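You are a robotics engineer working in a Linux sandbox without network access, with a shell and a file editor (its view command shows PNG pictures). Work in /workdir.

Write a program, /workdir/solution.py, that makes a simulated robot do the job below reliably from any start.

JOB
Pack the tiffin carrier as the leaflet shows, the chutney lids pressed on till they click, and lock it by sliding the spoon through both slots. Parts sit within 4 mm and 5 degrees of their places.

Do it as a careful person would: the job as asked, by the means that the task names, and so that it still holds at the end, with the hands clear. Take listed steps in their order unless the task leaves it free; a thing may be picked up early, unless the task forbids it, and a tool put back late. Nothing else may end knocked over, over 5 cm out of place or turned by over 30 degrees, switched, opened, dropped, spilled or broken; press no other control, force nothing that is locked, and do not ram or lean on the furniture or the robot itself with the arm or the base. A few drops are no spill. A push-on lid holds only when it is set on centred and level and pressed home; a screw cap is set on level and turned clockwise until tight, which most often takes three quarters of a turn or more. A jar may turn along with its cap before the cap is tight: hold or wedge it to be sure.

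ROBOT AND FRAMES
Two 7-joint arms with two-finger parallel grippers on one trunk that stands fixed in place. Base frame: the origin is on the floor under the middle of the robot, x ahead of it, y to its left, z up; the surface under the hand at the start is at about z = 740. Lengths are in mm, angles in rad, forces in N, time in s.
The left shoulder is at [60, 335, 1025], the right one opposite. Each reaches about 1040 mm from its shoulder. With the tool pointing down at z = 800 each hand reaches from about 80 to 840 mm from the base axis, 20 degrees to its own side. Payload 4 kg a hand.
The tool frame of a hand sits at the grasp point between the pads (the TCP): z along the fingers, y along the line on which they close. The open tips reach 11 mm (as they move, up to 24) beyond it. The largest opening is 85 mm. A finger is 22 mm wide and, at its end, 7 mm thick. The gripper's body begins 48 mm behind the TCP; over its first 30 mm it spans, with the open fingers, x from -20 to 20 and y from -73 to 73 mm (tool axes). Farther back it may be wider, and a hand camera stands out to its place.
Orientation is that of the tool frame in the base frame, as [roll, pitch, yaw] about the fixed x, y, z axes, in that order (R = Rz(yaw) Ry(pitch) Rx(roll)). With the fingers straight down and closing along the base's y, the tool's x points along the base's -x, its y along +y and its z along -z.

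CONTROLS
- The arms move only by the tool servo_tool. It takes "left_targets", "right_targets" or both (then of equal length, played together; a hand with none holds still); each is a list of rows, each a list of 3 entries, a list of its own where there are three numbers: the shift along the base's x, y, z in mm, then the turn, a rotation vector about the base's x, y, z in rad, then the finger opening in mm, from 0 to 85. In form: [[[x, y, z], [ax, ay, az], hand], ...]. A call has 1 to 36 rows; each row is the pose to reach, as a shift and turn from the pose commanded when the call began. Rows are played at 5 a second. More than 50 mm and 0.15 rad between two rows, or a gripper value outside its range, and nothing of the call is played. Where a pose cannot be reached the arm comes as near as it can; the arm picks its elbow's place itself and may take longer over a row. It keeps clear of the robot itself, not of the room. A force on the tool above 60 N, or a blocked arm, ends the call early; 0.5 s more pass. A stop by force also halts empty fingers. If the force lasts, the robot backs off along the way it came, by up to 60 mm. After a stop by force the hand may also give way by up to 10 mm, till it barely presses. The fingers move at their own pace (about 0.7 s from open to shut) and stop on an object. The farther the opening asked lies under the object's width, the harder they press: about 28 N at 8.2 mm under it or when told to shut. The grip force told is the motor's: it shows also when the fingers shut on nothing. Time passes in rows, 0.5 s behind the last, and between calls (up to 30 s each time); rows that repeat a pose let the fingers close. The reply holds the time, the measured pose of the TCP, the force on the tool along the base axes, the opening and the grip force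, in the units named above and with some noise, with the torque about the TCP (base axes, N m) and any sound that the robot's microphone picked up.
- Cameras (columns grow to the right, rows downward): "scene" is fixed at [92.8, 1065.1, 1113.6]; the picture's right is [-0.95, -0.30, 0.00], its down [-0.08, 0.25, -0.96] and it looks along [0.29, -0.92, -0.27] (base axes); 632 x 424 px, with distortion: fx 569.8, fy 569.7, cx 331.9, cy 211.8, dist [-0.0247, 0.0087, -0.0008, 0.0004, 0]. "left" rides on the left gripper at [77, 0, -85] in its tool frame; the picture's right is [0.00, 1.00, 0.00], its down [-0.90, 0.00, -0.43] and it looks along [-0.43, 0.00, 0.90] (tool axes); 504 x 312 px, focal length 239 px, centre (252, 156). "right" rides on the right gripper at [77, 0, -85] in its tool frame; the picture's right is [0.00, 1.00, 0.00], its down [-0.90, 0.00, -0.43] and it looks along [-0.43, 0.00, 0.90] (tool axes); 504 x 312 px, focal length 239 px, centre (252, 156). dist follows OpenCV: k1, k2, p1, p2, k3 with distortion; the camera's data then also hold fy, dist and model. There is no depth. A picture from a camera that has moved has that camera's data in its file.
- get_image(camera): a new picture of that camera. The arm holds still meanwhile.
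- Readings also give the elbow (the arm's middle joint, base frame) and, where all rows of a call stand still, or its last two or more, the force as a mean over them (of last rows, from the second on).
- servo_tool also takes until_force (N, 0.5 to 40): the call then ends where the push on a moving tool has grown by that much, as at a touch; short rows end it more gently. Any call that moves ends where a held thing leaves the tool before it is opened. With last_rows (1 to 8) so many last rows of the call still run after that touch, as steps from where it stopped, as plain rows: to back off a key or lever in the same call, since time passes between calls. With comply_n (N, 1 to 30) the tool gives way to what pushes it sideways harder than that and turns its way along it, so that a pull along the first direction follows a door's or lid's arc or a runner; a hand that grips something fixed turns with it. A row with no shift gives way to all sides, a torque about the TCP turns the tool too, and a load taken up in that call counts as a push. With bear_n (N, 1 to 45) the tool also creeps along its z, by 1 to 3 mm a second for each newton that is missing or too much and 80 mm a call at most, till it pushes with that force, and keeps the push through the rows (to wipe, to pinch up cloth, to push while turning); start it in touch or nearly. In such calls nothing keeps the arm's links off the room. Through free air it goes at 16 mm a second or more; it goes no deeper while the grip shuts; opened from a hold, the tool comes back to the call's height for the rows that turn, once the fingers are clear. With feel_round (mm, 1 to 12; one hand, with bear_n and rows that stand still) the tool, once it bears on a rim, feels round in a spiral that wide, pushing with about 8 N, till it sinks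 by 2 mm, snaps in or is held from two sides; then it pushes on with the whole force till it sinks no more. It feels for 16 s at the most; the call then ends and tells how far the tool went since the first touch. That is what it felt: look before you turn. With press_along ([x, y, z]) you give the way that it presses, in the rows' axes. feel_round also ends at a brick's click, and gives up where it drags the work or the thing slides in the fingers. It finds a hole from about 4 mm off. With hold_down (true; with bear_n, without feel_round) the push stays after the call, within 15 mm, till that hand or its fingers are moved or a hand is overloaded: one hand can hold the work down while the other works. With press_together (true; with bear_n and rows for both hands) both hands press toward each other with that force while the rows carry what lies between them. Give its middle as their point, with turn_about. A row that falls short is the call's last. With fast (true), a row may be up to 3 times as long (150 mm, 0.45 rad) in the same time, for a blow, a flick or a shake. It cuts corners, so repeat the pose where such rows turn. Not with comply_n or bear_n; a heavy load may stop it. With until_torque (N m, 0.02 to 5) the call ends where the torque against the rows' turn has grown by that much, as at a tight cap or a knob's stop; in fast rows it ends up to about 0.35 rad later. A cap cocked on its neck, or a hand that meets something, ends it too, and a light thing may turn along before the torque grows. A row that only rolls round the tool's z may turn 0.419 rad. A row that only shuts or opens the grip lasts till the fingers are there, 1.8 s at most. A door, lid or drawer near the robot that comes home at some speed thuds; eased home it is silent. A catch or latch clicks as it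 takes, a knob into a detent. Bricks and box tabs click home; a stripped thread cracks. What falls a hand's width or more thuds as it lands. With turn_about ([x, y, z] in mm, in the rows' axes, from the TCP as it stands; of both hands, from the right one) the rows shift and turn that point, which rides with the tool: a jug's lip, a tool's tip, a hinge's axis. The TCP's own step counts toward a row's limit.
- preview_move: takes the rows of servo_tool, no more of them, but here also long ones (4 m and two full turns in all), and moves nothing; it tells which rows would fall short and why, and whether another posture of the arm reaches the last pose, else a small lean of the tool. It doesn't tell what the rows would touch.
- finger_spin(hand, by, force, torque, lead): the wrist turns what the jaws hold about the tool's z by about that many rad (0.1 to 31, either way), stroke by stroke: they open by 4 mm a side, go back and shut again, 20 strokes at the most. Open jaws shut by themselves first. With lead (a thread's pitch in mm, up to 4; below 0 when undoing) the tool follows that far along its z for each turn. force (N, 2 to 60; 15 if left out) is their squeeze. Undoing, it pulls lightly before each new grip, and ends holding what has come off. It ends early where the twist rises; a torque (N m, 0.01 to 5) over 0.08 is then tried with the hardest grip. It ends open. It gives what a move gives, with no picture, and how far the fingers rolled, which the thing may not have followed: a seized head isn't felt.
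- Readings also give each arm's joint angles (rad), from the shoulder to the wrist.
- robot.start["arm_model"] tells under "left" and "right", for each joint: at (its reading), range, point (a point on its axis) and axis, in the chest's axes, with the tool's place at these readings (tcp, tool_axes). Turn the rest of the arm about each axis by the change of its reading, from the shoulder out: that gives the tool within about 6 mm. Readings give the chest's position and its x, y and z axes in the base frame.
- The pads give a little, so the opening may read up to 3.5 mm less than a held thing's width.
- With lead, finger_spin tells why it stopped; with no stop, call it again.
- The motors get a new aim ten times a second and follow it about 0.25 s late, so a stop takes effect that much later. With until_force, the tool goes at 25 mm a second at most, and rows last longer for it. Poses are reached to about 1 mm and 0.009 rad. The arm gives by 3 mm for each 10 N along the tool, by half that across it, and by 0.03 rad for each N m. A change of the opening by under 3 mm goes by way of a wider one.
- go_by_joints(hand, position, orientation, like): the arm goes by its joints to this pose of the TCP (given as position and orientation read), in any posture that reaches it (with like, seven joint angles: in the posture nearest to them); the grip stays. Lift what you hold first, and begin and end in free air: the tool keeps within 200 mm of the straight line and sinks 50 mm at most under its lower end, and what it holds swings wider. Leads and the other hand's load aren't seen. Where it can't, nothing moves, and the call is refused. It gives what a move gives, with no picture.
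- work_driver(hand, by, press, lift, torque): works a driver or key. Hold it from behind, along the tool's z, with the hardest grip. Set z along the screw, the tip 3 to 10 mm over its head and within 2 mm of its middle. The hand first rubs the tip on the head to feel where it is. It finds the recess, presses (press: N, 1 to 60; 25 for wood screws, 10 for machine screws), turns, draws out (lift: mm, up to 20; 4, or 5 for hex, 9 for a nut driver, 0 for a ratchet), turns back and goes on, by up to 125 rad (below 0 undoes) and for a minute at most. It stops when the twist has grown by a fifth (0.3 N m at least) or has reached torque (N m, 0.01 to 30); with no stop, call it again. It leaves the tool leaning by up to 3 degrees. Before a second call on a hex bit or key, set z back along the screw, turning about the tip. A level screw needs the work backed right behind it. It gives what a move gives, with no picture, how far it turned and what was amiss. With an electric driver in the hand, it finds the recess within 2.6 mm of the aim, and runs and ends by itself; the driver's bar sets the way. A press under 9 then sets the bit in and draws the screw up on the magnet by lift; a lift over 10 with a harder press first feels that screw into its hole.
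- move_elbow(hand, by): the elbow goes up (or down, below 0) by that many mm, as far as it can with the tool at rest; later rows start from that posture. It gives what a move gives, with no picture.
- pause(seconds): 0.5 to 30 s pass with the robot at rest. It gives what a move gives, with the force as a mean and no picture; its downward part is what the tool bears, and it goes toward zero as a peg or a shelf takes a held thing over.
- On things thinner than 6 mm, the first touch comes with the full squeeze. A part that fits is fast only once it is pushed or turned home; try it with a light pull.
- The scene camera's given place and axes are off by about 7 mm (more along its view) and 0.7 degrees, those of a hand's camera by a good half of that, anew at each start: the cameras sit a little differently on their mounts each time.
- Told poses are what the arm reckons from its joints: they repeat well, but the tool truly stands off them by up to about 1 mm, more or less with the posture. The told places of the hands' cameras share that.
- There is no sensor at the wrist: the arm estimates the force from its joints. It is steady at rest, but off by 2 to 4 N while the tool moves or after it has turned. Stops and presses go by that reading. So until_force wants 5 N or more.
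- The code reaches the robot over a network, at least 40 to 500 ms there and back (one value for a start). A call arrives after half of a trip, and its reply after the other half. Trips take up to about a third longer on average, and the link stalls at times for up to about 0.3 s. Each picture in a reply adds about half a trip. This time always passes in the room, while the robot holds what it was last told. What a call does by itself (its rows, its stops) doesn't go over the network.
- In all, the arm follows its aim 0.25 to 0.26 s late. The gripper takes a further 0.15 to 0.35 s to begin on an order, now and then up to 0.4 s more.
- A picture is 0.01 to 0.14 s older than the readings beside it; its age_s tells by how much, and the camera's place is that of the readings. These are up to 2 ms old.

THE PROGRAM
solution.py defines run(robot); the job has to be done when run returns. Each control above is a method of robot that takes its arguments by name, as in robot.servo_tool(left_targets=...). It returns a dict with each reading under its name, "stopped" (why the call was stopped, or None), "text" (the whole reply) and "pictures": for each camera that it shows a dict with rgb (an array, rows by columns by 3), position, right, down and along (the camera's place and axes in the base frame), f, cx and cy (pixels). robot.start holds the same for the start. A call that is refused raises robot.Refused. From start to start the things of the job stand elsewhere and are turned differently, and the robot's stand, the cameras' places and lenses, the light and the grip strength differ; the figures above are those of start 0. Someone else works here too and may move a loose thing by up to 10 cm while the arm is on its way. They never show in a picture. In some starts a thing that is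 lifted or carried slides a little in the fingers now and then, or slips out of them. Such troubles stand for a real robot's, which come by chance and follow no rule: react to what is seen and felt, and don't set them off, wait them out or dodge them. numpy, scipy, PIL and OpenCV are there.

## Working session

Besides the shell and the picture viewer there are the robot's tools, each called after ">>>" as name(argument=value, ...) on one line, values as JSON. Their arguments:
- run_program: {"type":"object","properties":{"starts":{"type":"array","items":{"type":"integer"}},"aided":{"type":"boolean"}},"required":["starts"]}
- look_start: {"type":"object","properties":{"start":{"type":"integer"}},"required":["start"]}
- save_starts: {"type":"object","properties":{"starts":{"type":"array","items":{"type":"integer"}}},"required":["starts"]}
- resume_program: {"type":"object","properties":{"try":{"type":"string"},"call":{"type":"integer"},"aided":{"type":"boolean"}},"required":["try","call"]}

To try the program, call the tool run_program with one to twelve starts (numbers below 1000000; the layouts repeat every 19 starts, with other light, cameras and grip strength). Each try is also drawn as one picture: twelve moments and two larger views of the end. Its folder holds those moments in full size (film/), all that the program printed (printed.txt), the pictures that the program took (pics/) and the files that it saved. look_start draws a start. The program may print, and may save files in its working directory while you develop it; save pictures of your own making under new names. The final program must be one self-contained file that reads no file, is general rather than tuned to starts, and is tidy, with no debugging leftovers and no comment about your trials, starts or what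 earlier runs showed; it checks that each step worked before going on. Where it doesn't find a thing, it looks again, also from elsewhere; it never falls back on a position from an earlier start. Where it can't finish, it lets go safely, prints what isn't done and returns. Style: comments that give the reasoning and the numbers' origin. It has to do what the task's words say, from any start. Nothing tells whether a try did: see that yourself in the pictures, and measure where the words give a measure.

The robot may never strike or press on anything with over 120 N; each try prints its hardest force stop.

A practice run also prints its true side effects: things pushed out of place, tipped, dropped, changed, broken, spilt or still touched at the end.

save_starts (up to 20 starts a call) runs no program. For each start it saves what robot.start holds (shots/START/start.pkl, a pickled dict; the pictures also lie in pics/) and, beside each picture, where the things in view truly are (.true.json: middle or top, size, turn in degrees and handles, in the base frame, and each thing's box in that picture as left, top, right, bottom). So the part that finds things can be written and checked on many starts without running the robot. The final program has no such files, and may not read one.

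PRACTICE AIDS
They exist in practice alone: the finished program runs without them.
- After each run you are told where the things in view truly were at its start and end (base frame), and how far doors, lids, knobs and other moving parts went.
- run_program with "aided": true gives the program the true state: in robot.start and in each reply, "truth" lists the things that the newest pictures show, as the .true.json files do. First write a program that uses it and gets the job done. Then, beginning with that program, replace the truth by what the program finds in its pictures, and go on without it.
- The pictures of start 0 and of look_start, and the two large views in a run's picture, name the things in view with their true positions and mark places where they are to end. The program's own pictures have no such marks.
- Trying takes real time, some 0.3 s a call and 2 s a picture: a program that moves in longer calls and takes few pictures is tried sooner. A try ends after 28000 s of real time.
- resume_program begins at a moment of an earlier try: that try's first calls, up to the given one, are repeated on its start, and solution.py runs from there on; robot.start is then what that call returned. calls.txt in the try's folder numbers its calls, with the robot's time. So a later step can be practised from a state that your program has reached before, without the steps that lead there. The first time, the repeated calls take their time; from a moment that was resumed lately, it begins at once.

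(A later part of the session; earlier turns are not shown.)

```bash
cd /workdir && cat src/h_parts.py src/g_colour.py && sed -n 135,199p src/j_plan.py
```

```text
# ---------------------------------------------------------------- the parts and how to hold them

ROUND = np.inf
FINGER_FLOOR = DIVIDER_TOP + 1  # how deep the fingers may go in a tin with dividers
PAKODA_SQUEEZE = 13.0  # from about 19 N it gets dented
Grip = namedtuple("Grip", "cost hand width")  # `hand` is the tool's pose in the part's axes


def corner_drop(pitch, aside):
    """How far a leaning pad's lowest corner lies below a point on its lower edge."""
    return abs(np.sin(pitch)) * (11 - np.sign(pitch) * aside)


def lean_cost(pitch, roll):
    return (pitch / (18 * DEG)) ** 2 + (roll / (7 * DEG)) ** 2


def pinch(point, width, bite, yaw, pitch=0.0, roll=0.0, cost=0.0, aside=None):
    """A grip on a point with the pads' lowest corner `bite` below it. The point lies `aside`
    of the pads' middle; if they lean, then toward that corner."""
    if aside is None:
        aside = np.clip(15 * pitch, -6, 6)
    depth = (bite - corner_drop(pitch, aside)) / np.cos(pitch)
    hand = hand_pose(point, yaw, pitch, roll) @ Pose([-aside, 0, depth - tip_reach(width)])
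    return Grip(cost + lean_cost(pitch, roll), hand, width)


def angles(limit, step):
    return np.arange(-limit, limit + 1, step) * DEG


def tin_grips():
    """By the wall, a quarter turn from the lugs, so that the hand clears the uprights."""
    wall = (TIN_RADIUS + TIN_BORE) / 2
    return [pinch((0, y, TIN_HEIGHT - 12), TIN_RADIUS - TIN_BORE, 16, yaw, pitch, cost=10 * abs(pitch), aside=0)
            for y in (-wall, wall) for yaw in (0, np.pi) for pitch in angles(20, 10)]


def lump_pinch(skin, edge, yaw, pitch, roll, aside, cost):
    """A grip on a pakoda with the pads' lower edges, which pass its middle `edge` above its foot."""
    hand = hand_pose(edge * Z, yaw, pitch, roll)
    x, y, z = (hand.inv @ skin).T
    y = y[(abs(x + aside) < 11) & (z < 0)]
    return pinch(hand @ ((y.min() + y.max()) / 2 * Y), round(np.ptp(y)), corner_drop(pitch, aside),
                 yaw, pitch, roll, cost, aside)


def pakoda_grips():
    """As high as will hold, since the dividers stop the fingers and it drops the rest of the way;
    above 11 mm the dome is squeezed out. Inside the tin's wall the fingers only fit across its
    short side, or nearly; the other grips are for setting it aside."""
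    skews = [(skew, 7.5, (-4, 0, 4)) for skew in angles(15, 5)]
    skews += [(skew * DEG, 15, [0]) for skew in (-75, -60, -45, -30, 30, 45, 60, 75, 90)]
    skin = pakoda_surface(8)
    return [lump_pinch(skin, edge, side + skew, pitch, 0, aside,
                       min(3, (skew / (8 * DEG)) ** 2) + (aside / 5) ** 2 + 12 * (edge > 8))
            for side in (0, np.pi) for edge in (10.5, 7.5, 5.5) for skew, step, asides in skews
            for pitch in angles(45, step) for aside in asides if aside * pitch >= 0]


def egg_grips(bite):
    """End to end, or nearly: beside an egg the tin has no room for a finger."""
    return [pinch((0, 0, 0), 2 * np.hypot(20.5 * np.sin(skew), 27 * np.cos(skew)), bite, side + skew, pitch, roll,
                  (skew / (20 * DEG)) ** 2)
            for side in (-np.pi / 2, np.pi / 2) for skew in angles(80, 10) for pitch in angles(24, 8)
            for roll in angles(10, 5) if abs(skew) < 45 * DEG or not roll]


def spoon_grips():
    """Close to the bowl, so that the tip gets through both slots before the fingers meet the
    upright. There a rest leaves room only for a corner of the pads. The shallow grip is for
    a spoon that lies flat."""
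    ways = [(67.5, 8, 30, 0), (67.5, 7, 25, 5), (67.5, 6, 20, 10), (67.5, 4.8, 15, 20), (54, 3, 0, 40)]
    return [pinch(x * X, 2 * BAR_HALF_WIDTH, bite, yaw, side * lean * DEG,
                  aside=side * 11 * np.sign(lean), cost=cost + 4 * yaw)
            for x, bite, lean, cost in ways for yaw, side in ((0, -1), (np.pi, 1))]


def round_grips(radius, z, bite, most_pitch):
    return [pinch(z * Z, 2 * radius, bite, 0, pitch, cost=8 * abs(pitch)) for pitch in angles(most_pitch, 8)]


class Part:
    """One loose thing: its looks, its shape, the ways to hold it and where it was last seen.

    `turns` is the number of yaws in which it looks the same.
    `squeeze` is the force to hold it with; `nudges` are the ways to shift it within a tin.
    """

    def __init__(self, name, surface, turns, grips=(), model=None, tint=None, squeeze=30.0, nudges=()):
        self.name, self.surface, self.turns, self.squeeze = name, surface, turns, squeeze
        self.model, self.tint = model or silhouette(surface), TINTS.get(tint)
        self.grips, self.nudges = (sorted(ways, key=lambda grip: grip.cost) for ways in (grips, nudges or grips))
        self.spins = [Pose.flat((0, 0, 0), yaw) for yaw in (angles(180, 15)[1:] if turns == ROUND else [0])]
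        self.radius = apart(surface, 0).max()
        self.bottom, self.top = surface[:, 2].min(), surface[:, 2].max()
        self.least_score = 0.4 if tint else 0.15
        self.finger_floor = 0.0  # of a tin: how deep the fingers may go in it
        self.failed_grips = []
        self.pose = None

    def shown_in(self, views, pose):
        """Those of the views that would show most of it at this pose, prepared for its tint."""
        views = [view for view in views if view.sees(pose @ self.surface[::7]).mean() > 0.3]
        return [view.tinted(self.tint) for view in views] if self.tint else views

    def sight(self, views, guess, span, sweep, rise=0.2):
        """Search within `span` and `sweep` of a guess, then refine. Returns pose and score."""
        views = self.shown_in(views, guess)
        if not views:
            return guess, 0.0
        step = 2.0
        sweep = min(sweep, np.pi / self.turns)
        yaws = np.linspace(-sweep, sweep, 1 + 2 * int(np.ceil(sweep * self.radius / (1.6 * step))))
        pose = search_edges(views, self.model, guess, span, step, yaws)[0]
        return self.refine(views, pose, [4, 4, rise, 0.001, 0.001, 0.001 if self.turns == ROUND else 0.1])

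    def refine(self, views, guess, slack, pivot=0 * Z):
        pose = fit_edges(views, self.model, guess, slack, pivot=pivot)
        return pose, search_edges(views, self.model, pose, 0, 1.0, blur=1.0)[1]

    def sight_leaning(self, view, pose, score):
        """A steel part that was dropped may lean on something. Improve on a level sighting, if so."""
        def leant(lean):
            """With its lowest point on the floor, and its top where the level sighting shows it."""
            R = turn(lean) @ pose.R
            rise = -((self.surface - self.top * Z) @ R[2]).min()
            top = view.on_plane(view.project(pose @ (self.top * Z)), pose.p + rise * Z)
            return search_edges([view], self.model, Pose(top - self.top * R[:, 2], R), 8, 2, angles(10, 2.5))

        guesses = sorted((leant(lean * level(angle)) for lean in (0.1, 0.25, 0.4) for angle in angles(180, 30)[1:]),
                         key=score_of)[-4:]
        for _ in range(2):
            guesses = [self.refine([view], guess, [3, 3, 8, 0.15, 0.15, 0.03], self.top * Z) for guess, _ in guesses]
        leaning, better = max(guesses, key=score_of)
        if better > score + 0.03 and leaning.tilt > 3 * DEG and leaning.p[2] > pose.p[2] + 1:
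            return leaning, better
        return pose, score

    def colouring(self, view, pose):
        """How much of its tint shows where it would be at this pose, from 0 to 1."""
        inside = view.covered(pose @ self.surface) & view.clear > 0
        return view.tinted(self.tint).rgb[inside, 0].sum() / 120 / max(1, inside.sum())

    def sight_shaded(self, view, guess):
        """Refine a sighting in a tin. There a part's shaded side shows little colour, so the plain
        edges count. If they fit badly, the other yaws are tried. Returns the pose and the gap."""
        def fit(yaw):
            pose = fit_edges([view], self.model, guess @ Pose.flat(0 * Z, yaw), slack, (1.5, 1.5, 1, 1))
            return pose, edge_gap(view, self.model, pose)

        slack = [2, 2, 3, 0.001, 0.001, 0.001 if self.turns == ROUND else 0.3]
        pose, gap = fit(0)
        if gap > UPRIGHT_GAP and self.name == "pakoda":
            turned = min(map(fit, angles(180, 15)[1:]), key=score_of)
            if turned[1] < 0.7 * gap:
                return turned
        return pose, gap

    def sight_held(self, view, guess):
        """Like `sight`, between the fingers, where it may have slid down. They shade a coloured
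        part, so its plain edges count too."""
        views = [view, view.tinted(self.tint)] if self.tint else [view]
        if self.model is spoon_model:  # too thin for its size to tell its height
            return self.refine(views, guess, [0.05, 0.5, 0.05, 1e-4, 1e-4, 0.02])
        # Any farther down, it would have left the pads. Steel that stood on a tray's rim sits higher.
        rises = range(-6, 1) if self.tint else range(-12, 9)
        slid = max((search_edges(views, self.model, guess + rise * Z, 0, 1) for rise in rises), key=score_of)[0]
        if not self.tint:  # the pads hold it in place, but it may swing about them
            return self.refine(views, slid, [0.2, 0.05, 3, 0.01, 0.05, 0.05], slid.inv @ view.tool.p)
        # A small part's size tells its distance poorly, so height and place are not both left free.
        return max(self.refine(views, slid, [0.05, 0.05, 3, 0.001, 0.001, 0.001]),
                   self.refine(views, guess, [3, 3, 0.05, 0.001, 0.001, 0.001]), key=score_of)


def make_frame():
    heights = np.arange(6, UPRIGHT_TOP + 1, 4.0)
    halves = np.interp(heights, [197, UPRIGHT_TOP], [UPRIGHT_HALF, 4])
    uprights = [(x, half * share, z) for z, half in zip(heights, halves)
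                for share in (0, 0.5, 1) for x in (UPRIGHT_IN, UPRIGHT_OUT)]
    surface = np.concatenate([np.unique(mirrored([uprights], X, Y), axis=0), lathe((FRAME_RADIUS, 8))])
    return Part("frame", surface, 2, model=frame_model)


def make_tin(colour):
    wall = lathe(*[(TIN_BORE, z) for z in (26, 36, 46, TIN_HEIGHT)],
                 *[(TIN_RADIUS, z) for z in (0, 14, 28, 42, TIN_HEIGHT)])
    tin = Part(colour + " tin", np.concatenate([wall, lug_edges(LUG_TOP)[::2, 0]]), 2, tin_grips(), tin_model(colour))
    tin.finger_floor = FINGER_FLOOR if DIVIDERS[colour] else 0.0
    return tin


def make_cover():
    surface = np.concatenate([lathe((TIN_RADIUS, 0), (TIN_RADIUS, COVER_TOP), (KNOB_RADIUS, KNOB_TOP)),
                              lug_edges(COVER_TOP)[::2, 0]])
    grips = [pinch(15 * Z, 2 * KNOB_RADIUS, 6, yaw, pitch) for yaw in angles(180, 30)[1:] for pitch in angles(16, 8)]
    return Part("tiffin lid", surface, 2, grips, cover_model)


def make_pakoda():
    return Part("pakoda", pakoda_surface(2), 1, pakoda_grips(), silhouette(PAKODA_LUMPS), "pakoda", PAKODA_SQUEEZE)


def pakoda_bounce(held):
    """How a pakoda moves as it lands. Pinched by its two widest lumps it hangs askew and rolls
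    off to the side; fingers that lean toward its front miss those lumps."""
    side, yaw = (np.interp(held.R[2, 0], [0.1, 0.3], ends) for ends in ([3.1, 0.6], [2.5 * DEG, -1 * DEG]))
    return Pose.flat((0.3, side, 0), yaw)


def make_toppled(pakoda, axes, swing):
    """A stand-in for a toppled pakoda, in level axes at its middle whose x points to its top.
    Its grips are for tipping that x up by `swing`."""
    surface = axes.inv @ pakoda.pose @ pakoda.surface
    grips = [pinch(0 * Z, round(np.ptp(surface @ level(np.pi / 2 + skew))), bite, yaw + skew, pitch, aside=0,
                   cost=lean_cost(pitch + side * swing, skew * np.sin(swing)) + 12 - bite)
             for yaw, side in ((0, 1), (np.pi, -1)) for skew in angles(90, 15) for pitch in angles(55, 10)
             for bite in (4.5, 8, 10, 12) if bite > corner_drop(pitch, 0) + 2 * np.cos(pitch)]
    return stand_in(axes, surface, grips)


def make_upturned(pakoda, pose, finger_floor):
    """A stand-in for a pakoda that has toppled in a tin. The dividers keep the pads so high that
    they only hold squarely across its upturned foot."""
    axes = Pose.flat(pose @ (3 * Z), heading(pose.R[:, 2])).at_height(finger_floor)
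    grips = [pinch(0 * Z, 29, 0, yaw + skew, pitch, cost=(skew / (3 * DEG)) ** 2)
             for yaw in (0, np.pi) for skew in angles(10, 5) for pitch in angles(35, 5)]
    return stand_in(axes, axes.inv @ pose @ pakoda.surface, grips)


def stand_in(axes, surface, grips):
    lump = Part("pakoda", surface, 1, grips, tint="pakoda", squeeze=PAKODA_SQUEEZE)
    lump.pose, lump.least_score = axes, 0.25
    return lump


def make_egg():
    return Part("egg", egg_surface(), 1, egg_grips(6), tint="egg", squeeze=14, nudges=egg_grips(2))


def make_pot(colour):
    surface = lathe((20.5, 0), (22.1, 2.5), (22.2, 12), (22.3, 22), (POT_RADIUS, POT_HEIGHT))
    return Part(colour + " pot", surface, ROUND, round_grips(POT_RADIUS, 23, 8, 24), tint=colour, squeeze=18)


def make_cap(colour):
    surface = lathe((CAP_RADIUS, 0), (CAP_RADIUS, 5), (CAP_RADIUS, CAP_HEIGHT))
    return Part(colour + " pot lid", surface, ROUND, round_grips(CAP_RADIUS, 6, 4.5, 16), tint=colour)


def make_spoon():
    surface = np.concatenate([spoon_model(100 * Z)[:, 0], lathe((8, -BOWL_DEPTH)) + BOWL_X * X])
    return Part("spoon", surface, 1, spoon_grips(), spoon_model)


# ---------------------------------------------------------------- the coloured parts

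TINTS = {"pakoda": (0.42, 0.5), "egg": (0.31, 0.17), "red": (0.75, -0.05), "green": (-0.54, 0.32)}
POT_RADIUS, POT_HEIGHT, CAP_RADIUS, CAP_HEIGHT, CAP_SEAT = 22.4, 32.0, 26.0, 10.0, 24.5
EGG_DIPS = (2 * DEG, 20 * DEG)  # the slopes at which an egg comes to rest
# All pakodas have the same lumps; this hull was fitted to their outlines from all sides.
PAKODA_LUMPS = np.array([
    (11.2, 2.6, 0), (12.5, -2.6, 0.2), (0, 9.1, 0.3), (-12.5, -6.1, 0.4), (-1.4, -11.2, 0.4), (7.4, 7.3, 0.4),
    (11.2, -7.1, 0.6), (-5, 8.4, 0.7), (-13.4, -0.5, 0.7), (-10.2, -10.5, 1.5), (14.4, -1.8, 3.1), (13, 4.6, 3.4),
    (-11.9, 6.5, 3.7), (-4.9, -13.2, 4), (-5.7, 11.5, 4.7), (6.9, -14, 5), (-16.1, 1.9, 5.9), (-13.1, -8.3, 6.1),
    (9.7, -13.5, 6.7), (12.9, -10.3, 7.1), (6.9, -14.7, 7.6), (5.5, 13.9, 7.7), (9, 12.6, 8.9), (-11.6, 9.8, 9.2),
    (-4.1, 13.8, 9.4), (-16, -0.1, 10), (-8.6, -12.1, 10), (15.9, 3, 10.4), (6.5, 14.2, 10.8), (16, -5, 11.7),
    (11, -12.3, 11.9), (-13.8, 6.9, 12.3), (-1.3, -13.7, 12.3), (-13, -6, 13.2), (-14.5, -1.9, 14.1),
    (9.6, 10.3, 14.2), (-5.3, 12.5, 14.6), (15.3, 2.4, 14.9), (-10.1, 8.8, 16), (1.8, 12.6, 16.1),
    (-12.8, 3.4, 16.3), (-2.8, -9.5, 19), (3.7, -10, 19.5), (8.1, -6.4, 19.6), (6.2, 4.3, 20.5), (-4.3, 4.8, 21.7),
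    (-5.7, -2.4, 22.2), (-3.6, -0.3, 23.6)])
PAKODA_MIDDLE = 12 * Z
UPRIGHT_GAP = 0.56  # pixels between hull and edges in a tin: about 0.4 if it stands, 0.7 if it has toppled


def lathe(*profile):
    """Points on a round thing, given (radius, z) pairs."""
    return np.concatenate([ring(radius, z)[:, 0] for radius, z in profile])


def pakoda_surface(steps):
    """Points on the hull's faces, so many steps to an edge."""
    shares = np.array([(a, b, steps - a - b) for a in range(steps + 1) for b in range(steps + 1 - a)]) / steps
    return np.unique((shares @ PAKODA_LUMPS[ConvexHull(PAKODA_LUMPS).simplices]).reshape(-1, 3).round(3), axis=0)


def pakoda_outline(view, middle):
    """The planes through the camera that touch a pakoda, one every 5 degrees: their normals
    and their distances from its supposed middle."""
    ray, radii = middle - view.camera.p, np.arange(6, 25, 0.2)
    outward = np.array([level(angle)[:2] for angle in angles(180, 5)[1:]]) @ np.linalg.svd(ray[None])[2][1:]
    pixels = view.project(middle + outward[:, None] * radii[:, None])
    tint = sample(view.tinted(TINTS["pakoda"]).rgb[..., 0], pixels, cv2.INTER_CUBIC)
    shade = np.sqrt(sample(view.rgb, pixels, cv2.INTER_CUBIC).clip(0) + 8)
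    # Its edge is where the tint fades and the contrast peaks, in step with the neighbouring rays.
    fading = np.maximum(-gaussian_filter1d(tint, 4, axis=1, order=1), 0)
    edge = fading * np.linalg.norm(gaussian_filter1d(shade, 1.5, axis=1, order=1), axis=2)
    edge /= edge.max(1, keepdims=True) + 1e-9
    edge = np.prod([gaussian_filter(edge, blur, mode=("wrap", "nearest")) for blur in ((0.7, 1), (3, 8))], axis=0)
    reach = (outward * radii[edge.argmax(1), None] @ outward.T).max(0)
    normals = unit(outward - ray * reach[:, None] / (ray @ ray))
    return normals, -normals @ ray


def best_fits(outlines, turns, count=1):
    """Those of the turns that best bring the hull onto the outlines, and the least mean gap."""
    gaps = np.fft.rfft([[reach - (normals @ R @ PAKODA_LUMPS.T).max(1) for normals, reach in outlines] for R in turns])
    gaps[..., :2] = 0  # these harmonics stand for its distance and its place
    misfits = abs(np.fft.irfft(gaps)).mean((1, 2))
    return turns[np.argsort(misfits)[:count]], misfits.min()


def toppling(views, middle, margin):
    """How a pakoda is turned if it has toppled; None unless that fits better than upright by this factor."""
    outlines = [pakoda_outline(view, middle) for view in views]
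    upright_misfit = best_fits(outlines, turn(angles(180, 1)[:, None] * Z))[1]
    if upright_misfit < 0.22:  # no more than the outline's own scatter
        return None
    random = np.random.default_rng(0)
    turns = Rotation.from_quat(random.normal(size=(12000, 4))).as_matrix()
    for count, spread in ((30, 0.07), (10, 0.03)):
        nearly = best_fits(outlines, turns, count)[0]
        turns = (turn(random.normal(0, spread, (100, 3))) @ nearly[:, None]).reshape(-1, 3, 3)
    (best,), misfit = best_fits(outlines, turns)
    return best if misfit < upright_misfit / margin and is_toppled(Pose(R=best)) else None


def lying(view, middle, R, floor):
    """The pose of a toppled pakoda that is turned so, near this middle."""
    lumps = (PAKODA_LUMPS - PAKODA_MIDDLE) @ R.T
    guess = Pose([*middle[:2], floor - lumps[:, 2].min()])
    found = fit_edges([view, view.tinted(TINTS["pakoda"])], silhouette(lumps), guess, [3, 3, 0.01, 1e-4, 1e-4, 1e-4])
    return Pose(found.p - R @ PAKODA_MIDDLE, R)


def is_toppled(pose):
    return pose.R[2, 2] < np.cos(30 * DEG)


def egg_surface():
    """Its origin is its middle, x runs to its pointed end."""
    along, around = np.meshgrid(np.linspace(0, np.pi, 25), np.linspace(0, 2 * np.pi, 24, endpoint=False))
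    radius = 21 * np.sin(along) * (1 - 0.08 * np.cos(along))
    return np.dstack([27.4 * np.cos(along), radius * np.cos(around), radius * np.sin(around)]).reshape(-1, 3)


def find_patches(views, tint, z, smallest, largest):
    """Middles of the patches of a tint, seen on a level plane, whose radius lies in this range."""
    places = np.dstack(np.meshgrid(np.arange(120, 860, 2), np.arange(-620, 760, 2), z)).astype(float)
    amount = sum(sample(view.tinted(tint).rgb[..., 0] * view.clear, view.project(places)) for view in views)
    count = sum(view.sees(places).astype(int) for view in views)
    mask = (amount > 50 * np.maximum(count, 1)).astype(np.uint8)
    outlines, family = cv2.findContours(mask, cv2.RETR_CCOMP, cv2.CHAIN_APPROX_SIMPLE)
    for k, outline in enumerate(outlines):  # a highlight makes a hole
        if family[0, k, 3] >= 0 and cv2.contourArea(outline) < 500:
            cv2.drawContours(mask, outlines, k, 1, -1)
    radius = 2 * cv2.GaussianBlur(cv2.distanceTransform(mask, cv2.DIST_L2, 5), (0, 0), 1)
    peaks = (radius == cv2.dilate(radius, np.ones((19, 19)))) & (radius > smallest) & (radius < largest)
    return places[peaks]


    spots = bench.trays[WHITE_TRAY] @ [(x, y, 4) for x in range(-90, 91, 10) for y in range(-100, 101, 10)]
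    obstacles = bench.obstacles(part)
    room = np.array([apart(obstacles, spot).min() for spot in spots])
    for _ in range(count):
        spot = spots[room.argmax()]
        if room.max() > part.radius + 8:
            yield np.array([*spot[:2], TRAY - part.bottom])
        room[apart(spots, spot) < 45] = 0


def plan_righting(bench, arms, pakoda):
    """A transfer that tips a toppled pakoda toward upright as far as the hand can lean, a quarter
    turn at most, and takes it to a free spot. Returns the stand-in to take, and the plan."""
    up, obstacles, choices = pakoda.pose.R[:, 2], bench.obstacles(pakoda), []
    axes = Pose.flat(pakoda.pose @ PAKODA_MIDDLE, heading(up))
    for short, spot in itertools.product((0, 0.3, 1), free_spots(bench, pakoda, 2)):
        swing = min(np.arccos(up[2]), np.pi / 2) * (1 - short)
        lump = make_toppled(pakoda, axes, swing)
        height = -(Pose.flat(0 * Z, 0, -swing) @ lump.surface)[:, 2].min()
        places = [Pose.flat(spot + height * Z, yaw, -swing) for yaw in angles(180, 30)[1:]]
        puts = {arm: ways_to_put(arm, lump, easy_grips(arm, lump, obstacles), places, obstacles, TRAY + 2)
                for arm in arms}
        plan = best_transfer(lump, axes, puts, obstacles)
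        choices.append((plan.cost + 40 * short, lump, plan))
    return min(choices, key=lambda choice: choice[0])[1:]


def plan_lift_out(bench, arms, pakoda, pose):
    """A transfer of a toppled pakoda from the uppermost tin to a free spot. Returns the stand-in and the plan."""
    lump, obstacles = make_upturned(pakoda, pose, bench.top.pose.p[2] + DIVIDER_TOP), bench.obstacles(pakoda)
    places = [Pose.flat(spot - lump.bottom * Z, yaw) for spot in free_spots(bench, pakoda, 2)
              for yaw in angles(180, 30)[1:]]
    puts = {arm: ways_to_put(arm, lump, easy_grips(arm, lump, obstacles), places, obstacles) for arm in arms}
    return lump, best_transfer(lump, lump.pose, puts, obstacles)


def easy_grips(arm, part, obstacles, count=20):
    obstacles = nearby(obstacles, part.pose.p)
    costs = [grip.cost + min(cost for cost, _ in ways_to_take(arm, part, part.pose, grip, obstacles))
             for grip in part.grips]
    return [part.grips[k] for k in sorted(np.argsort(costs)[:count]) if costs[k] < np.inf]


def plan_move(bench, part, puts):
    """The next transfer of a part: straight to its place if one arm can do that with ease,
    else to a free spot from where it can be gripped anew."""
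    obstacles = bench.obstacles(part)
    best = best_transfer(part, part.pose, puts, obstacles)
    direct, detour = True, 6.0
    easiest = min((put[0][0] for put in puts.values() if put), default=np.inf)
    if best.cost > easiest + detour and part.tint:
        total = best.cost
        grips = {arm: easy_grips(arm, part, obstacles) for arm in puts}
        yaws = [0] if part.turns == ROUND else angles(180, 45)[1:]
        for spot, yaw in itertools.product(free_spots(bench, part), yaws):
            pose = Pose.flat(spot, yaw)
            aside = {arm: ways_to_put(arm, part, grips[arm], [pose], obstacles) for arm in puts}
            plan = best_transfer(part, part.pose, aside, obstacles)
            if plan.cost + detour + easiest < total - 0.5:
                cost = plan.cost + detour + best_transfer(part, pose, puts, obstacles).cost
                if cost < total:
                    best, total, direct = plan, cost, False
    return best, direct
```

```bash
cd /workdir && cat src/k_hands.py && diff tmp/src_021/h_parts.py src/h_parts.py | head -120
```

```text
# ---------------------------------------------------------------- looking, taking, putting

class Hands:
    """The two arms at the bench. One works at a time while the other waits to the side."""

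    def __init__(self, robot, bench):
        self.bench = bench
        self.left, self.right = self.arms = Arm(robot, "left"), Arm(robot, "right")
        self.arm = self.left

    def survey(self, shift):
        """Find everything on the table, from viewpoints that are moved by `shift`."""
        views = []
        if self.bench.trays:
            for arm in sorted(self.arms, key=lambda arm: arm is not self.arm):
                self.use(arm)
                self.travel(Pose([400, 200 * arm.sign, 1080], arm.home.R))
                arm.set_grip(85)
                views += self.overview(arm, shift)
        self.bench.note_all(views or self.get_ready(shift))

    def get_ready(self, shift):
        """Calibrate both cameras on the leaflet and find what stands fixed. Returns the overview."""
        for arm in self.arms:
            arm.follow([arm.pose, arm.pose.at_height(arm.home.p[2])], 150)
            arm.test_strength()
        for arm in self.arms:
            arm.unwind(arm.home)
        sheet, leaning, downward = None, [], []
        for arm, place, bearing in ((self.right, (500, -10, 1080), 32), (self.left, (480, 220, 1080), -15)):
            self.arm = arm
            lean = Pose(place + 2 * shift * Y, turn(np.cross(-Z, level(bearing * DEG)) * 42 * DEG))
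            views = []
            for yaw in (45, 135, 225, 315):
                arm.move(lean @ hand_pose((0, 0, 0), (bearing + yaw) * DEG), FAST)
                views.append(arm.look())
            overview = self.overview(arm, shift)
            arm.unwind(arm.home)
            arm.mount, sheet = calibrate(views + overview, sheet or find_leaflet(views))
            leaning, downward = leaning + views, downward + overview
        self.bench.note_leaflet(leaning + downward, sheet)
        self.bench.note_trays(downward)
        return downward

    def overview(self, arm, shift):
        """Three pictures from 440 mm up that cover this arm's half of the table."""
        views = []
        stations = ((130, 1), (440, 1), (280, 0)) if arm is self.left else ((-40, 1), (-320, 1), (-170, 0))
        for y, straight_down in stations:
            hand = hand_pose((0, 0, 0), np.pi, -CAMERA_TILT * straight_down)
            arm.move(hand + ([475 + shift, y + shift, 1180] - hand @ MOUNT.p), FAST)
            views.append(arm.look())
        return views

    def use(self, arm):
        if arm is not self.arm:
            self.park(self.arm)
            self.arm = arm

    def park(self, arm):
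        self.travel(arm.home, arm=arm)
        if abs(arm.joints[2]) > 0.6:  # the elbow has wandered to the side
            arm.unwind(arm.home)

    def lift_needed(self, arm, hand, heights, opening):
        """How much higher the hand must be to clear all things by 20 mm, and not to cramp the arm."""
        points = hand_points(opening)
        if arm.load:
            points = np.concatenate([points, arm.held @ arm.load.surface])
        points = hand @ points
        return max(arm.cramp(hand), (heights(points) + 20 - points[:, 2]).max())

    def travel(self, goal, descend=True, arm=None):
        """Rise, cross over as low as is safe, and come straight down to the goal."""
        arm = arm or self.arm
        heights = self.bench.heights(arm.load, berth=140)
        way = arm.between(arm.pose, goal, level_load=bool(arm.load) and arm.load.turns != 1)
        zs = np.array([pose.p[2] + self.lift_needed(arm, pose, heights, arm.opening) for pose in way])
        zs = maximum_filter1d(zs, 3, mode="nearest")
        zs = np.minimum(np.maximum.accumulate(zs), np.maximum.accumulate(zs[::-1])[::-1])
        way = [Pose([*pose.p[:2], z], pose.R) for pose, z in zip(way, zs)]
        if zs[0] > arm.pose.p[2] + 3:
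            arm.move(way[0])
        arm.follow([arm.pose] + way, FAST)
        arm.raise_elbow()
        if descend and zs[-1] > goal.p[2] + 1:
            arm.move(goal)

    def viewpoint(self, arms, stations, obstacles=None):
        """The handiest arm and hand pose among these (cost, hand pose) pairs."""
        frame = self.bench.frame
        heights, uprights = self.bench.heights(frame, more=obstacles), frame.pose @ frame.surface
        choices = [(cost + abs(arm.winding(hand) - arm.winding(arm.pose)) + 4 * (arm is not self.arm)
                    + abs(apart(arm.wrist(hand), 0) - 450) / 100 + 6 * hand.tilt, arm, hand)
                   for arm in arms for cost, hand in stations]
        for _, arm, hand in sorted(choices, key=lambda choice: choice[0]):
            if (arm.reaches(hand, 1.8) and arm.reaches(hand.at_height(max(hand.p[2], 1030)), 1.5)
                    and not self.lift_needed(arm, hand, heights, 85.0)
                    and all(clearance(hand + lift * Z, 85, uprights, 20) > 14 for lift in range(0, 160, 15))):
                return arm, hand
        raise Trouble("neither hand can look there")

    def look_from(self, stations):
        arm, hand = self.viewpoint(self.arms, stations)
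        self.use(arm)
        self.travel(hand + 30 * Z, descend=False)
        arm.grip = 85.0
        arm.move(hand)
        arm.set_grip(85)
        return arm.look()

    def look_at(self, point, eyes):
        """A picture of a point from one of these (cost, camera place) pairs."""
        return self.look_from([(cost, hand) for cost, eye in eyes for hand in aimed(eye, point)])

    def look_down(self, point, height):
        """A picture from above a point, as nearly straight above as an arm gets."""
        shifts = [0 * Z] + [50 * level(angle) for angle in angles(180, 60)[1:]]
        return self.look_at(point, [(apart(shift, 0) / 25 + lift / 30, point + shift + (height + lift) * Z)
                                    for shift in shifts for lift in (0, 70, 150)])

    def look_into(self, tin, x, y):
        """A steep picture from close above a tin in the frame, the hand to one side of the uprights."""
        eyes = [(lift / 6, side, tin.pose @ (x, y * side, TIN_HEIGHT + 138 + lift))
                for lift in (0, 20, 50, 100, 170) for side in (-1, 1)]
        return self.look_from([(cost, hand) for cost, side, eye in eyes
                               for hand in aimed(eye, tin.pose @ (x, 35 * side, 0))])

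    def inspect(self, part):
        """Look closely at a loose part."""
        view = self.look_down(part.pose.p + part.top * Z, 200 + part.radius)
        pose, score = part.sight([view], Pose.flat(part.pose.p, part.pose.yaw), 10, 0.0)
        if part.tint:
            pose, score = part.sight([view], pose, 8, np.pi)
        elif part.turns == 2:
            pose, score = part.sight_leaning(view, pose, score)
        if score < part.least_score:
            raise Trouble(f"the {part.name} is not where it was")
        if part in self.bench.eggs:
            pose = self.inspect_egg(part, view, pose)
        elif part in self.bench.pakodas:
            pose = self.inspect_pakoda(part, view, pose)
        part.pose = pose

    def inspect_pakoda(self, pakoda, above, pose):
        """Its outline tells whether it has toppled. If it seems so, a look from the side makes sure."""
        middle = pose @ PAKODA_MIDDLE
        if toppling([above], middle, 1.3) is None:
            return pose
        eyes = [(way / 30, middle + way * (level(angle) + Z)) for angle in angles(180, 45) for way in (130, 170)]
        R = toppling([above, self.look_at(middle, eyes)], middle, 1.45)
        return pose if R is None else lying(above, middle, R, self.bench.floor(middle))

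    def stand_up(self, pakoda):
        lump, plan = plan_righting(self.bench, self.arms, pakoda)
        if plan.cost < np.inf:
            pakoda.pose = None
            self.take(lump, plan)
            self.set_down(plan.goal)
            pakoda.pose = self.bench.resting(pakoda, lump.pose)
        elif not self.drag_clear(pakoda):
            raise Trouble("a toppled pakoda is out of reach")

    def inspect_egg(self, egg, above, pose):
        """A second look, from the side, tells which end is pointed and how far it dips."""
        def sighting(flip, dip):
            found, score = egg.sight([above], Pose.flat(pose.p, pose.yaw + flip, dip), 4, 0.1)
            guess = search_edges(beside, egg.model, found, 6, 2)[0]
            return found, score + egg.refine(beside, guess, [3, 3, 3, 0.001, 0.001, 0.001])[1]

        eyes = [(abs(skew) * 10 + way / 30, pose.p + way * (level(pose.yaw + side + skew) + Z))
                for side in angles(90, 180) for skew in angles(40, 20) for way in (130, 200)]
        beside = [self.look_at(pose.p, eyes).tinted(egg.tint)]
        return max((sighting(flip, dip) for flip in (0, np.pi) for dip in EGG_DIPS), key=score_of)[0]

    def hover(self, plan, pose, opening):
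        """Bring the hand above its grip on a part at this pose, and look from there."""
        self.use(plan.arm)
        self.travel(pose @ plan.take + HOVER * Z, descend=False)
        if self.arm.is_wound_up():
            raise Trouble(f"the {self.arm.side} arm has wound itself up")
        self.arm.set_grip(opening)
        self.arm.move(pose @ plan.take + HOVER * Z, 80)
        return self.arm.look()

    def take(self, part, plan):
        """Grip a part and lift it clear."""
        arm, width = plan.arm, plan.grip.width
        room = room_to_take(self.bench, part, plan)
        part.failed_grips = part.failed_grips + [plan.grip]  # until the part is up
        view = self.hover(plan, part.pose, width + 5 + np.clip(1.5 * (room - 2), 0, 12))
        pose, score = part.sight([view], part.pose, 6, 0.0)
        if score < part.least_score:
            raise Trouble(f"the {part.name} is not where it was")
        part.pose = Pose(pose.p, turn(Z * wrap(pose.yaw - part.pose.yaw) / 2) @ part.pose.R)
        if arm.feel_to(part.pose @ plan.take) > 3:
            raise Trouble(f"the fingers met something above the {part.name}")
        arm.close_on(width, part.squeeze)
        if not (arm.is_holding() and -8 < arm.opening - width < 5):
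            raise Trouble(f"the fingers did not close on the {part.name}")
        # The pads centre the part between them; in the other two directions the hand's miss remains.
        miss = (arm.pose.inv @ part.pose.p - plan.take.inv.p) * [1, 0, 1]
        arm.load, arm.held = part, plan.take.inv + miss
        arm.move(arm.pose + HOVER * Z, 60)
        part.failed_grips.pop()

    def check_load(self):
        """See how the part sits in the fingers now; it may have slid. Returns the view past it."""
        arm, part = self.arm, self.arm.load
        view = arm.look()
        pose, score = part.sight_held(view, view.tool @ arm.held)
        if score < 0.12:
            raise Trouble(f"the {part.name} has shifted in the fingers")
        arm.held = view.tool.inv @ pose
        return view.past(pose @ part.surface)

    def look_past_load(self, hand):
        """See the stack from near this hand pose, from where the load hides little of it.
        The two arms' reckonings differ by up to 4 mm, so the one that carries has to look."""
        arm, top = self.arm, self.bench.top
        view = self.check_load()
        rim = top.pose @ ring(UPRIGHT_OUT, top.top * (top is not self.bench.frame))[:, 0]

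        def shown(shift):
            view.camera = (hand + shift) @ arm.mount
            return arm.reaches(hand + shift) + view.sees(rim).mean() - apart(view.camera.p, top.pose.p) / 400

        self.travel(hand + max((x * X + y * Y for x in range(-180, 181, 20) for y in range(-180, 181, 20)), key=shown))
        self.bench.note_stack(self.check_load())

    def lower(self, hand_there, near, shifts):
        """Lower the load to within `near` of its seat. If it catches on an edge, lift it, see how
        it sits in the fingers now, and try it a little to the side."""
        arm = self.arm
        for tries, shift in enumerate([0 * Z, *shifts]):
            if tries:
                arm.move(arm.pose + 6 * Z, 30)
                self.check_load()
                arm.move((hand_there() + shift).at_height(arm.pose.p[2]), 30)
            left = arm.feel_to(hand_there() + shift, near=near)
            if left < near:
                return
        raise Trouble(f"the {arm.load.name} caught {left:.0f} mm above its seat")

    def let_go(self, wider):
        arm = self.arm
        if arm.load:
            arm.unload()
        arm.set_grip(arm.opening + wider)
        arm.move(arm.pose + HOVER * Z, 50)

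    def set_down(self, pose):
        arm = self.arm
        self.travel(pose @ arm.held.inv + HOVER * Z)
        arm.feel_to(pose @ arm.held.inv, near=6)
        self.let_go(10)

    def drag(self, start, end):
        """With more than 2 N the part tends to stick to the floor and not to the fingers."""
        arm = self.arm
        if arm.feel_to(start + 2 * Z) < 3.5 and arm.touch_down(2.0, 9):
            arm.move(end.at_height(start.p[2]) @ start.inv @ arm.pose, 15)
        arm.move(arm.pose + HOVER * Z, 50)

    def drag_clear(self, part):
        """Drag a part to where there is more room round it. Returns whether there was such a way."""
        shift = way_out(self.bench, part)
        plan = plan_drag(self.arms, part, shift, 0.0, self.bench.obstacles(part)) if shift.any() else NO_PLAN
        if plan.cost < np.inf:
            self.hover(plan, part.pose, 0)
            self.drag(part.pose @ plan.take, plan.goal @ plan.take)
            part.pose = self.bench.resting(part, plan.goal)
        return plan.cost < np.inf

    def nudge(self, part, plan):
        """Slide a part in the uppermost tin to where the plan has it, pinched or dragged."""
        arm, bench, width = plan.arm, self.bench, plan.grip.width
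        place = bench.top.pose.inv @ plan.goal.at_height(part.pose.p[2])
        bench.note_stack(self.hover(plan, part.pose, width and width + 7), 4)
        start, end = (bench.over_dividers(pose @ plan.take, width) for pose in (part.pose, bench.top.pose @ place))
        if not width:
            self.drag(start, end)
        elif arm.feel_to(start) < 3.5:
            arm.close_on(width, part.squeeze)
            arm.feel_to(end)
            self.let_go(8)
        else:
            arm.move(arm.pose + HOVER * Z, 50)
        part.pose = bench.top.pose @ place

    def get_clear(self):
        """After trouble: set a held part back where it came from, and draw the hand up."""
        arm = self.arm
        arm.settle()
        if arm.load and arm.is_holding():
            self.set_down(arm.load.pose)
            return
        arm.load = arm.held = None
        if arm.is_holding():
            arm.set_grip(arm.opening + 7)
        arm.servo(pace([arm.pose, arm.pose.at_height(min(arm.pose.p[2] + HOVER, arm.home.p[2]))], 50))
        if not arm.reaches(arm.pose, 0.3) or arm.is_wound_up():
            arm.servo(pace([arm.pose, arm.pose.at_height(arm.home.p[2])], 100))
            arm.unwind(arm.home)

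    def retire(self):
        """Leave off with the hands empty and clear. A part that can't be taken back is lowered
        till it stands on something."""
        try:
            self.get_clear()
        except Trouble:
            self.arm.feel_to(self.arm.pose.at_height(TABLE))
            self.let_go(10)
        self.park(self.arm)


4a5
> PAKODA_SQUEEZE = 13.0  # from about 19 N it gets dented
123c124,132
<         leaning = pose
---
>         def leant(lean):
>             """With its lowest point on the floor, and its top where the level sighting shows it."""
>             R = turn(lean) @ pose.R
>             rise = -((self.surface - self.top * Z) @ R[2]).min()
>             top = view.on_plane(view.project(pose @ (self.top * Z)), pose.p + rise * Z)
>             return search_edges([view], self.model, Pose(top - self.top * R[:, 2], R), 8, 2, angles(10, 2.5))
> 
>         guesses = sorted((leant(lean * level(angle)) for lean in (0.1, 0.25, 0.4) for angle in angles(180, 30)[1:]),
>                          key=score_of)[-4:]
125c134,135
<             leaning, better = self.refine([view], leaning, [3, 3, 8, 0.15, 0.15, 0.03])
---
>             guesses = [self.refine([view], guess, [3, 3, 8, 0.15, 0.15, 0.03], self.top * Z) for guess, _ in guesses]
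>         leaning, better = max(guesses, key=score_of)
134a145,159
>     def sight_shaded(self, view, guess):
>         """Refine a sighting in a tin. There a part's shaded side shows little colour, so the plain
>         edges count. If they fit badly, the other yaws are tried. Returns the pose and the gap."""
>         def fit(yaw):
>             pose = fit_edges([view], self.model, guess @ Pose.flat(0 * Z, yaw), slack, (1.5, 1.5, 1, 1))
>             return pose, edge_gap(view, self.model, pose)
> 
>         slack = [2, 2, 3, 0.001, 0.001, 0.001 if self.turns == ROUND else 0.3]
>         pose, gap = fit(0)
>         if gap > UPRIGHT_GAP and self.name == "pakoda":
>             turned = min(map(fit, angles(180, 15)[1:]), key=score_of)
>             if turned[1] < 0.7 * gap:
>                 return turned
>         return pose, gap
> 
141c166,167
<         rises = range(-27, 1 if self.tint else 9)  # steel that stood on a tray's rim sits higher
---
>         # Any farther down, it would have left the pads. Steel that stood on a tray's rim sits higher.
>         rises = range(-6, 1) if self.tint else range(-12, 9)
175,176c201
<     """Food gets half the squeeze that steel does, so as not to crush it."""
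<     return Part("pakoda", pakoda_surface(2), 1, pakoda_grips(), silhouette(PAKODA_LUMPS), "pakoda", 13)
---
>     return Part("pakoda", pakoda_surface(2), 1, pakoda_grips(), silhouette(PAKODA_LUMPS), "pakoda", PAKODA_SQUEEZE)
194,195c219,233
<     lump = Part("pakoda", surface, 1, grips, tint="pakoda", squeeze=pakoda.squeeze)
<     lump.pose = axes
---
>     return stand_in(axes, surface, grips)
> 
> 
> def make_upturned(pakoda, pose, finger_floor):
>     """A stand-in for a pakoda that has toppled in a tin. The dividers keep the pads so high that
>     they only hold squarely across its upturned foot."""
>     axes = Pose.flat(pose @ (3 * Z), heading(pose.R[:, 2])).at_height(finger_floor)
>     grips = [pinch(0 * Z, 29, 0, yaw + skew, pitch, cost=(skew / (3 * DEG)) ** 2)
>              for yaw in (0, np.pi) for skew in angles(10, 5) for pitch in angles(35, 5)]
>     return stand_in(axes, axes.inv @ pose @ pakoda.surface, grips)
> 
> 
> def stand_in(axes, surface, grips):
>     lump = Part("pakoda", surface, 1, grips, tint="pakoda", squeeze=PAKODA_SQUEEZE)
>     lump.pose, lump.least_score = axes, 0.25
```

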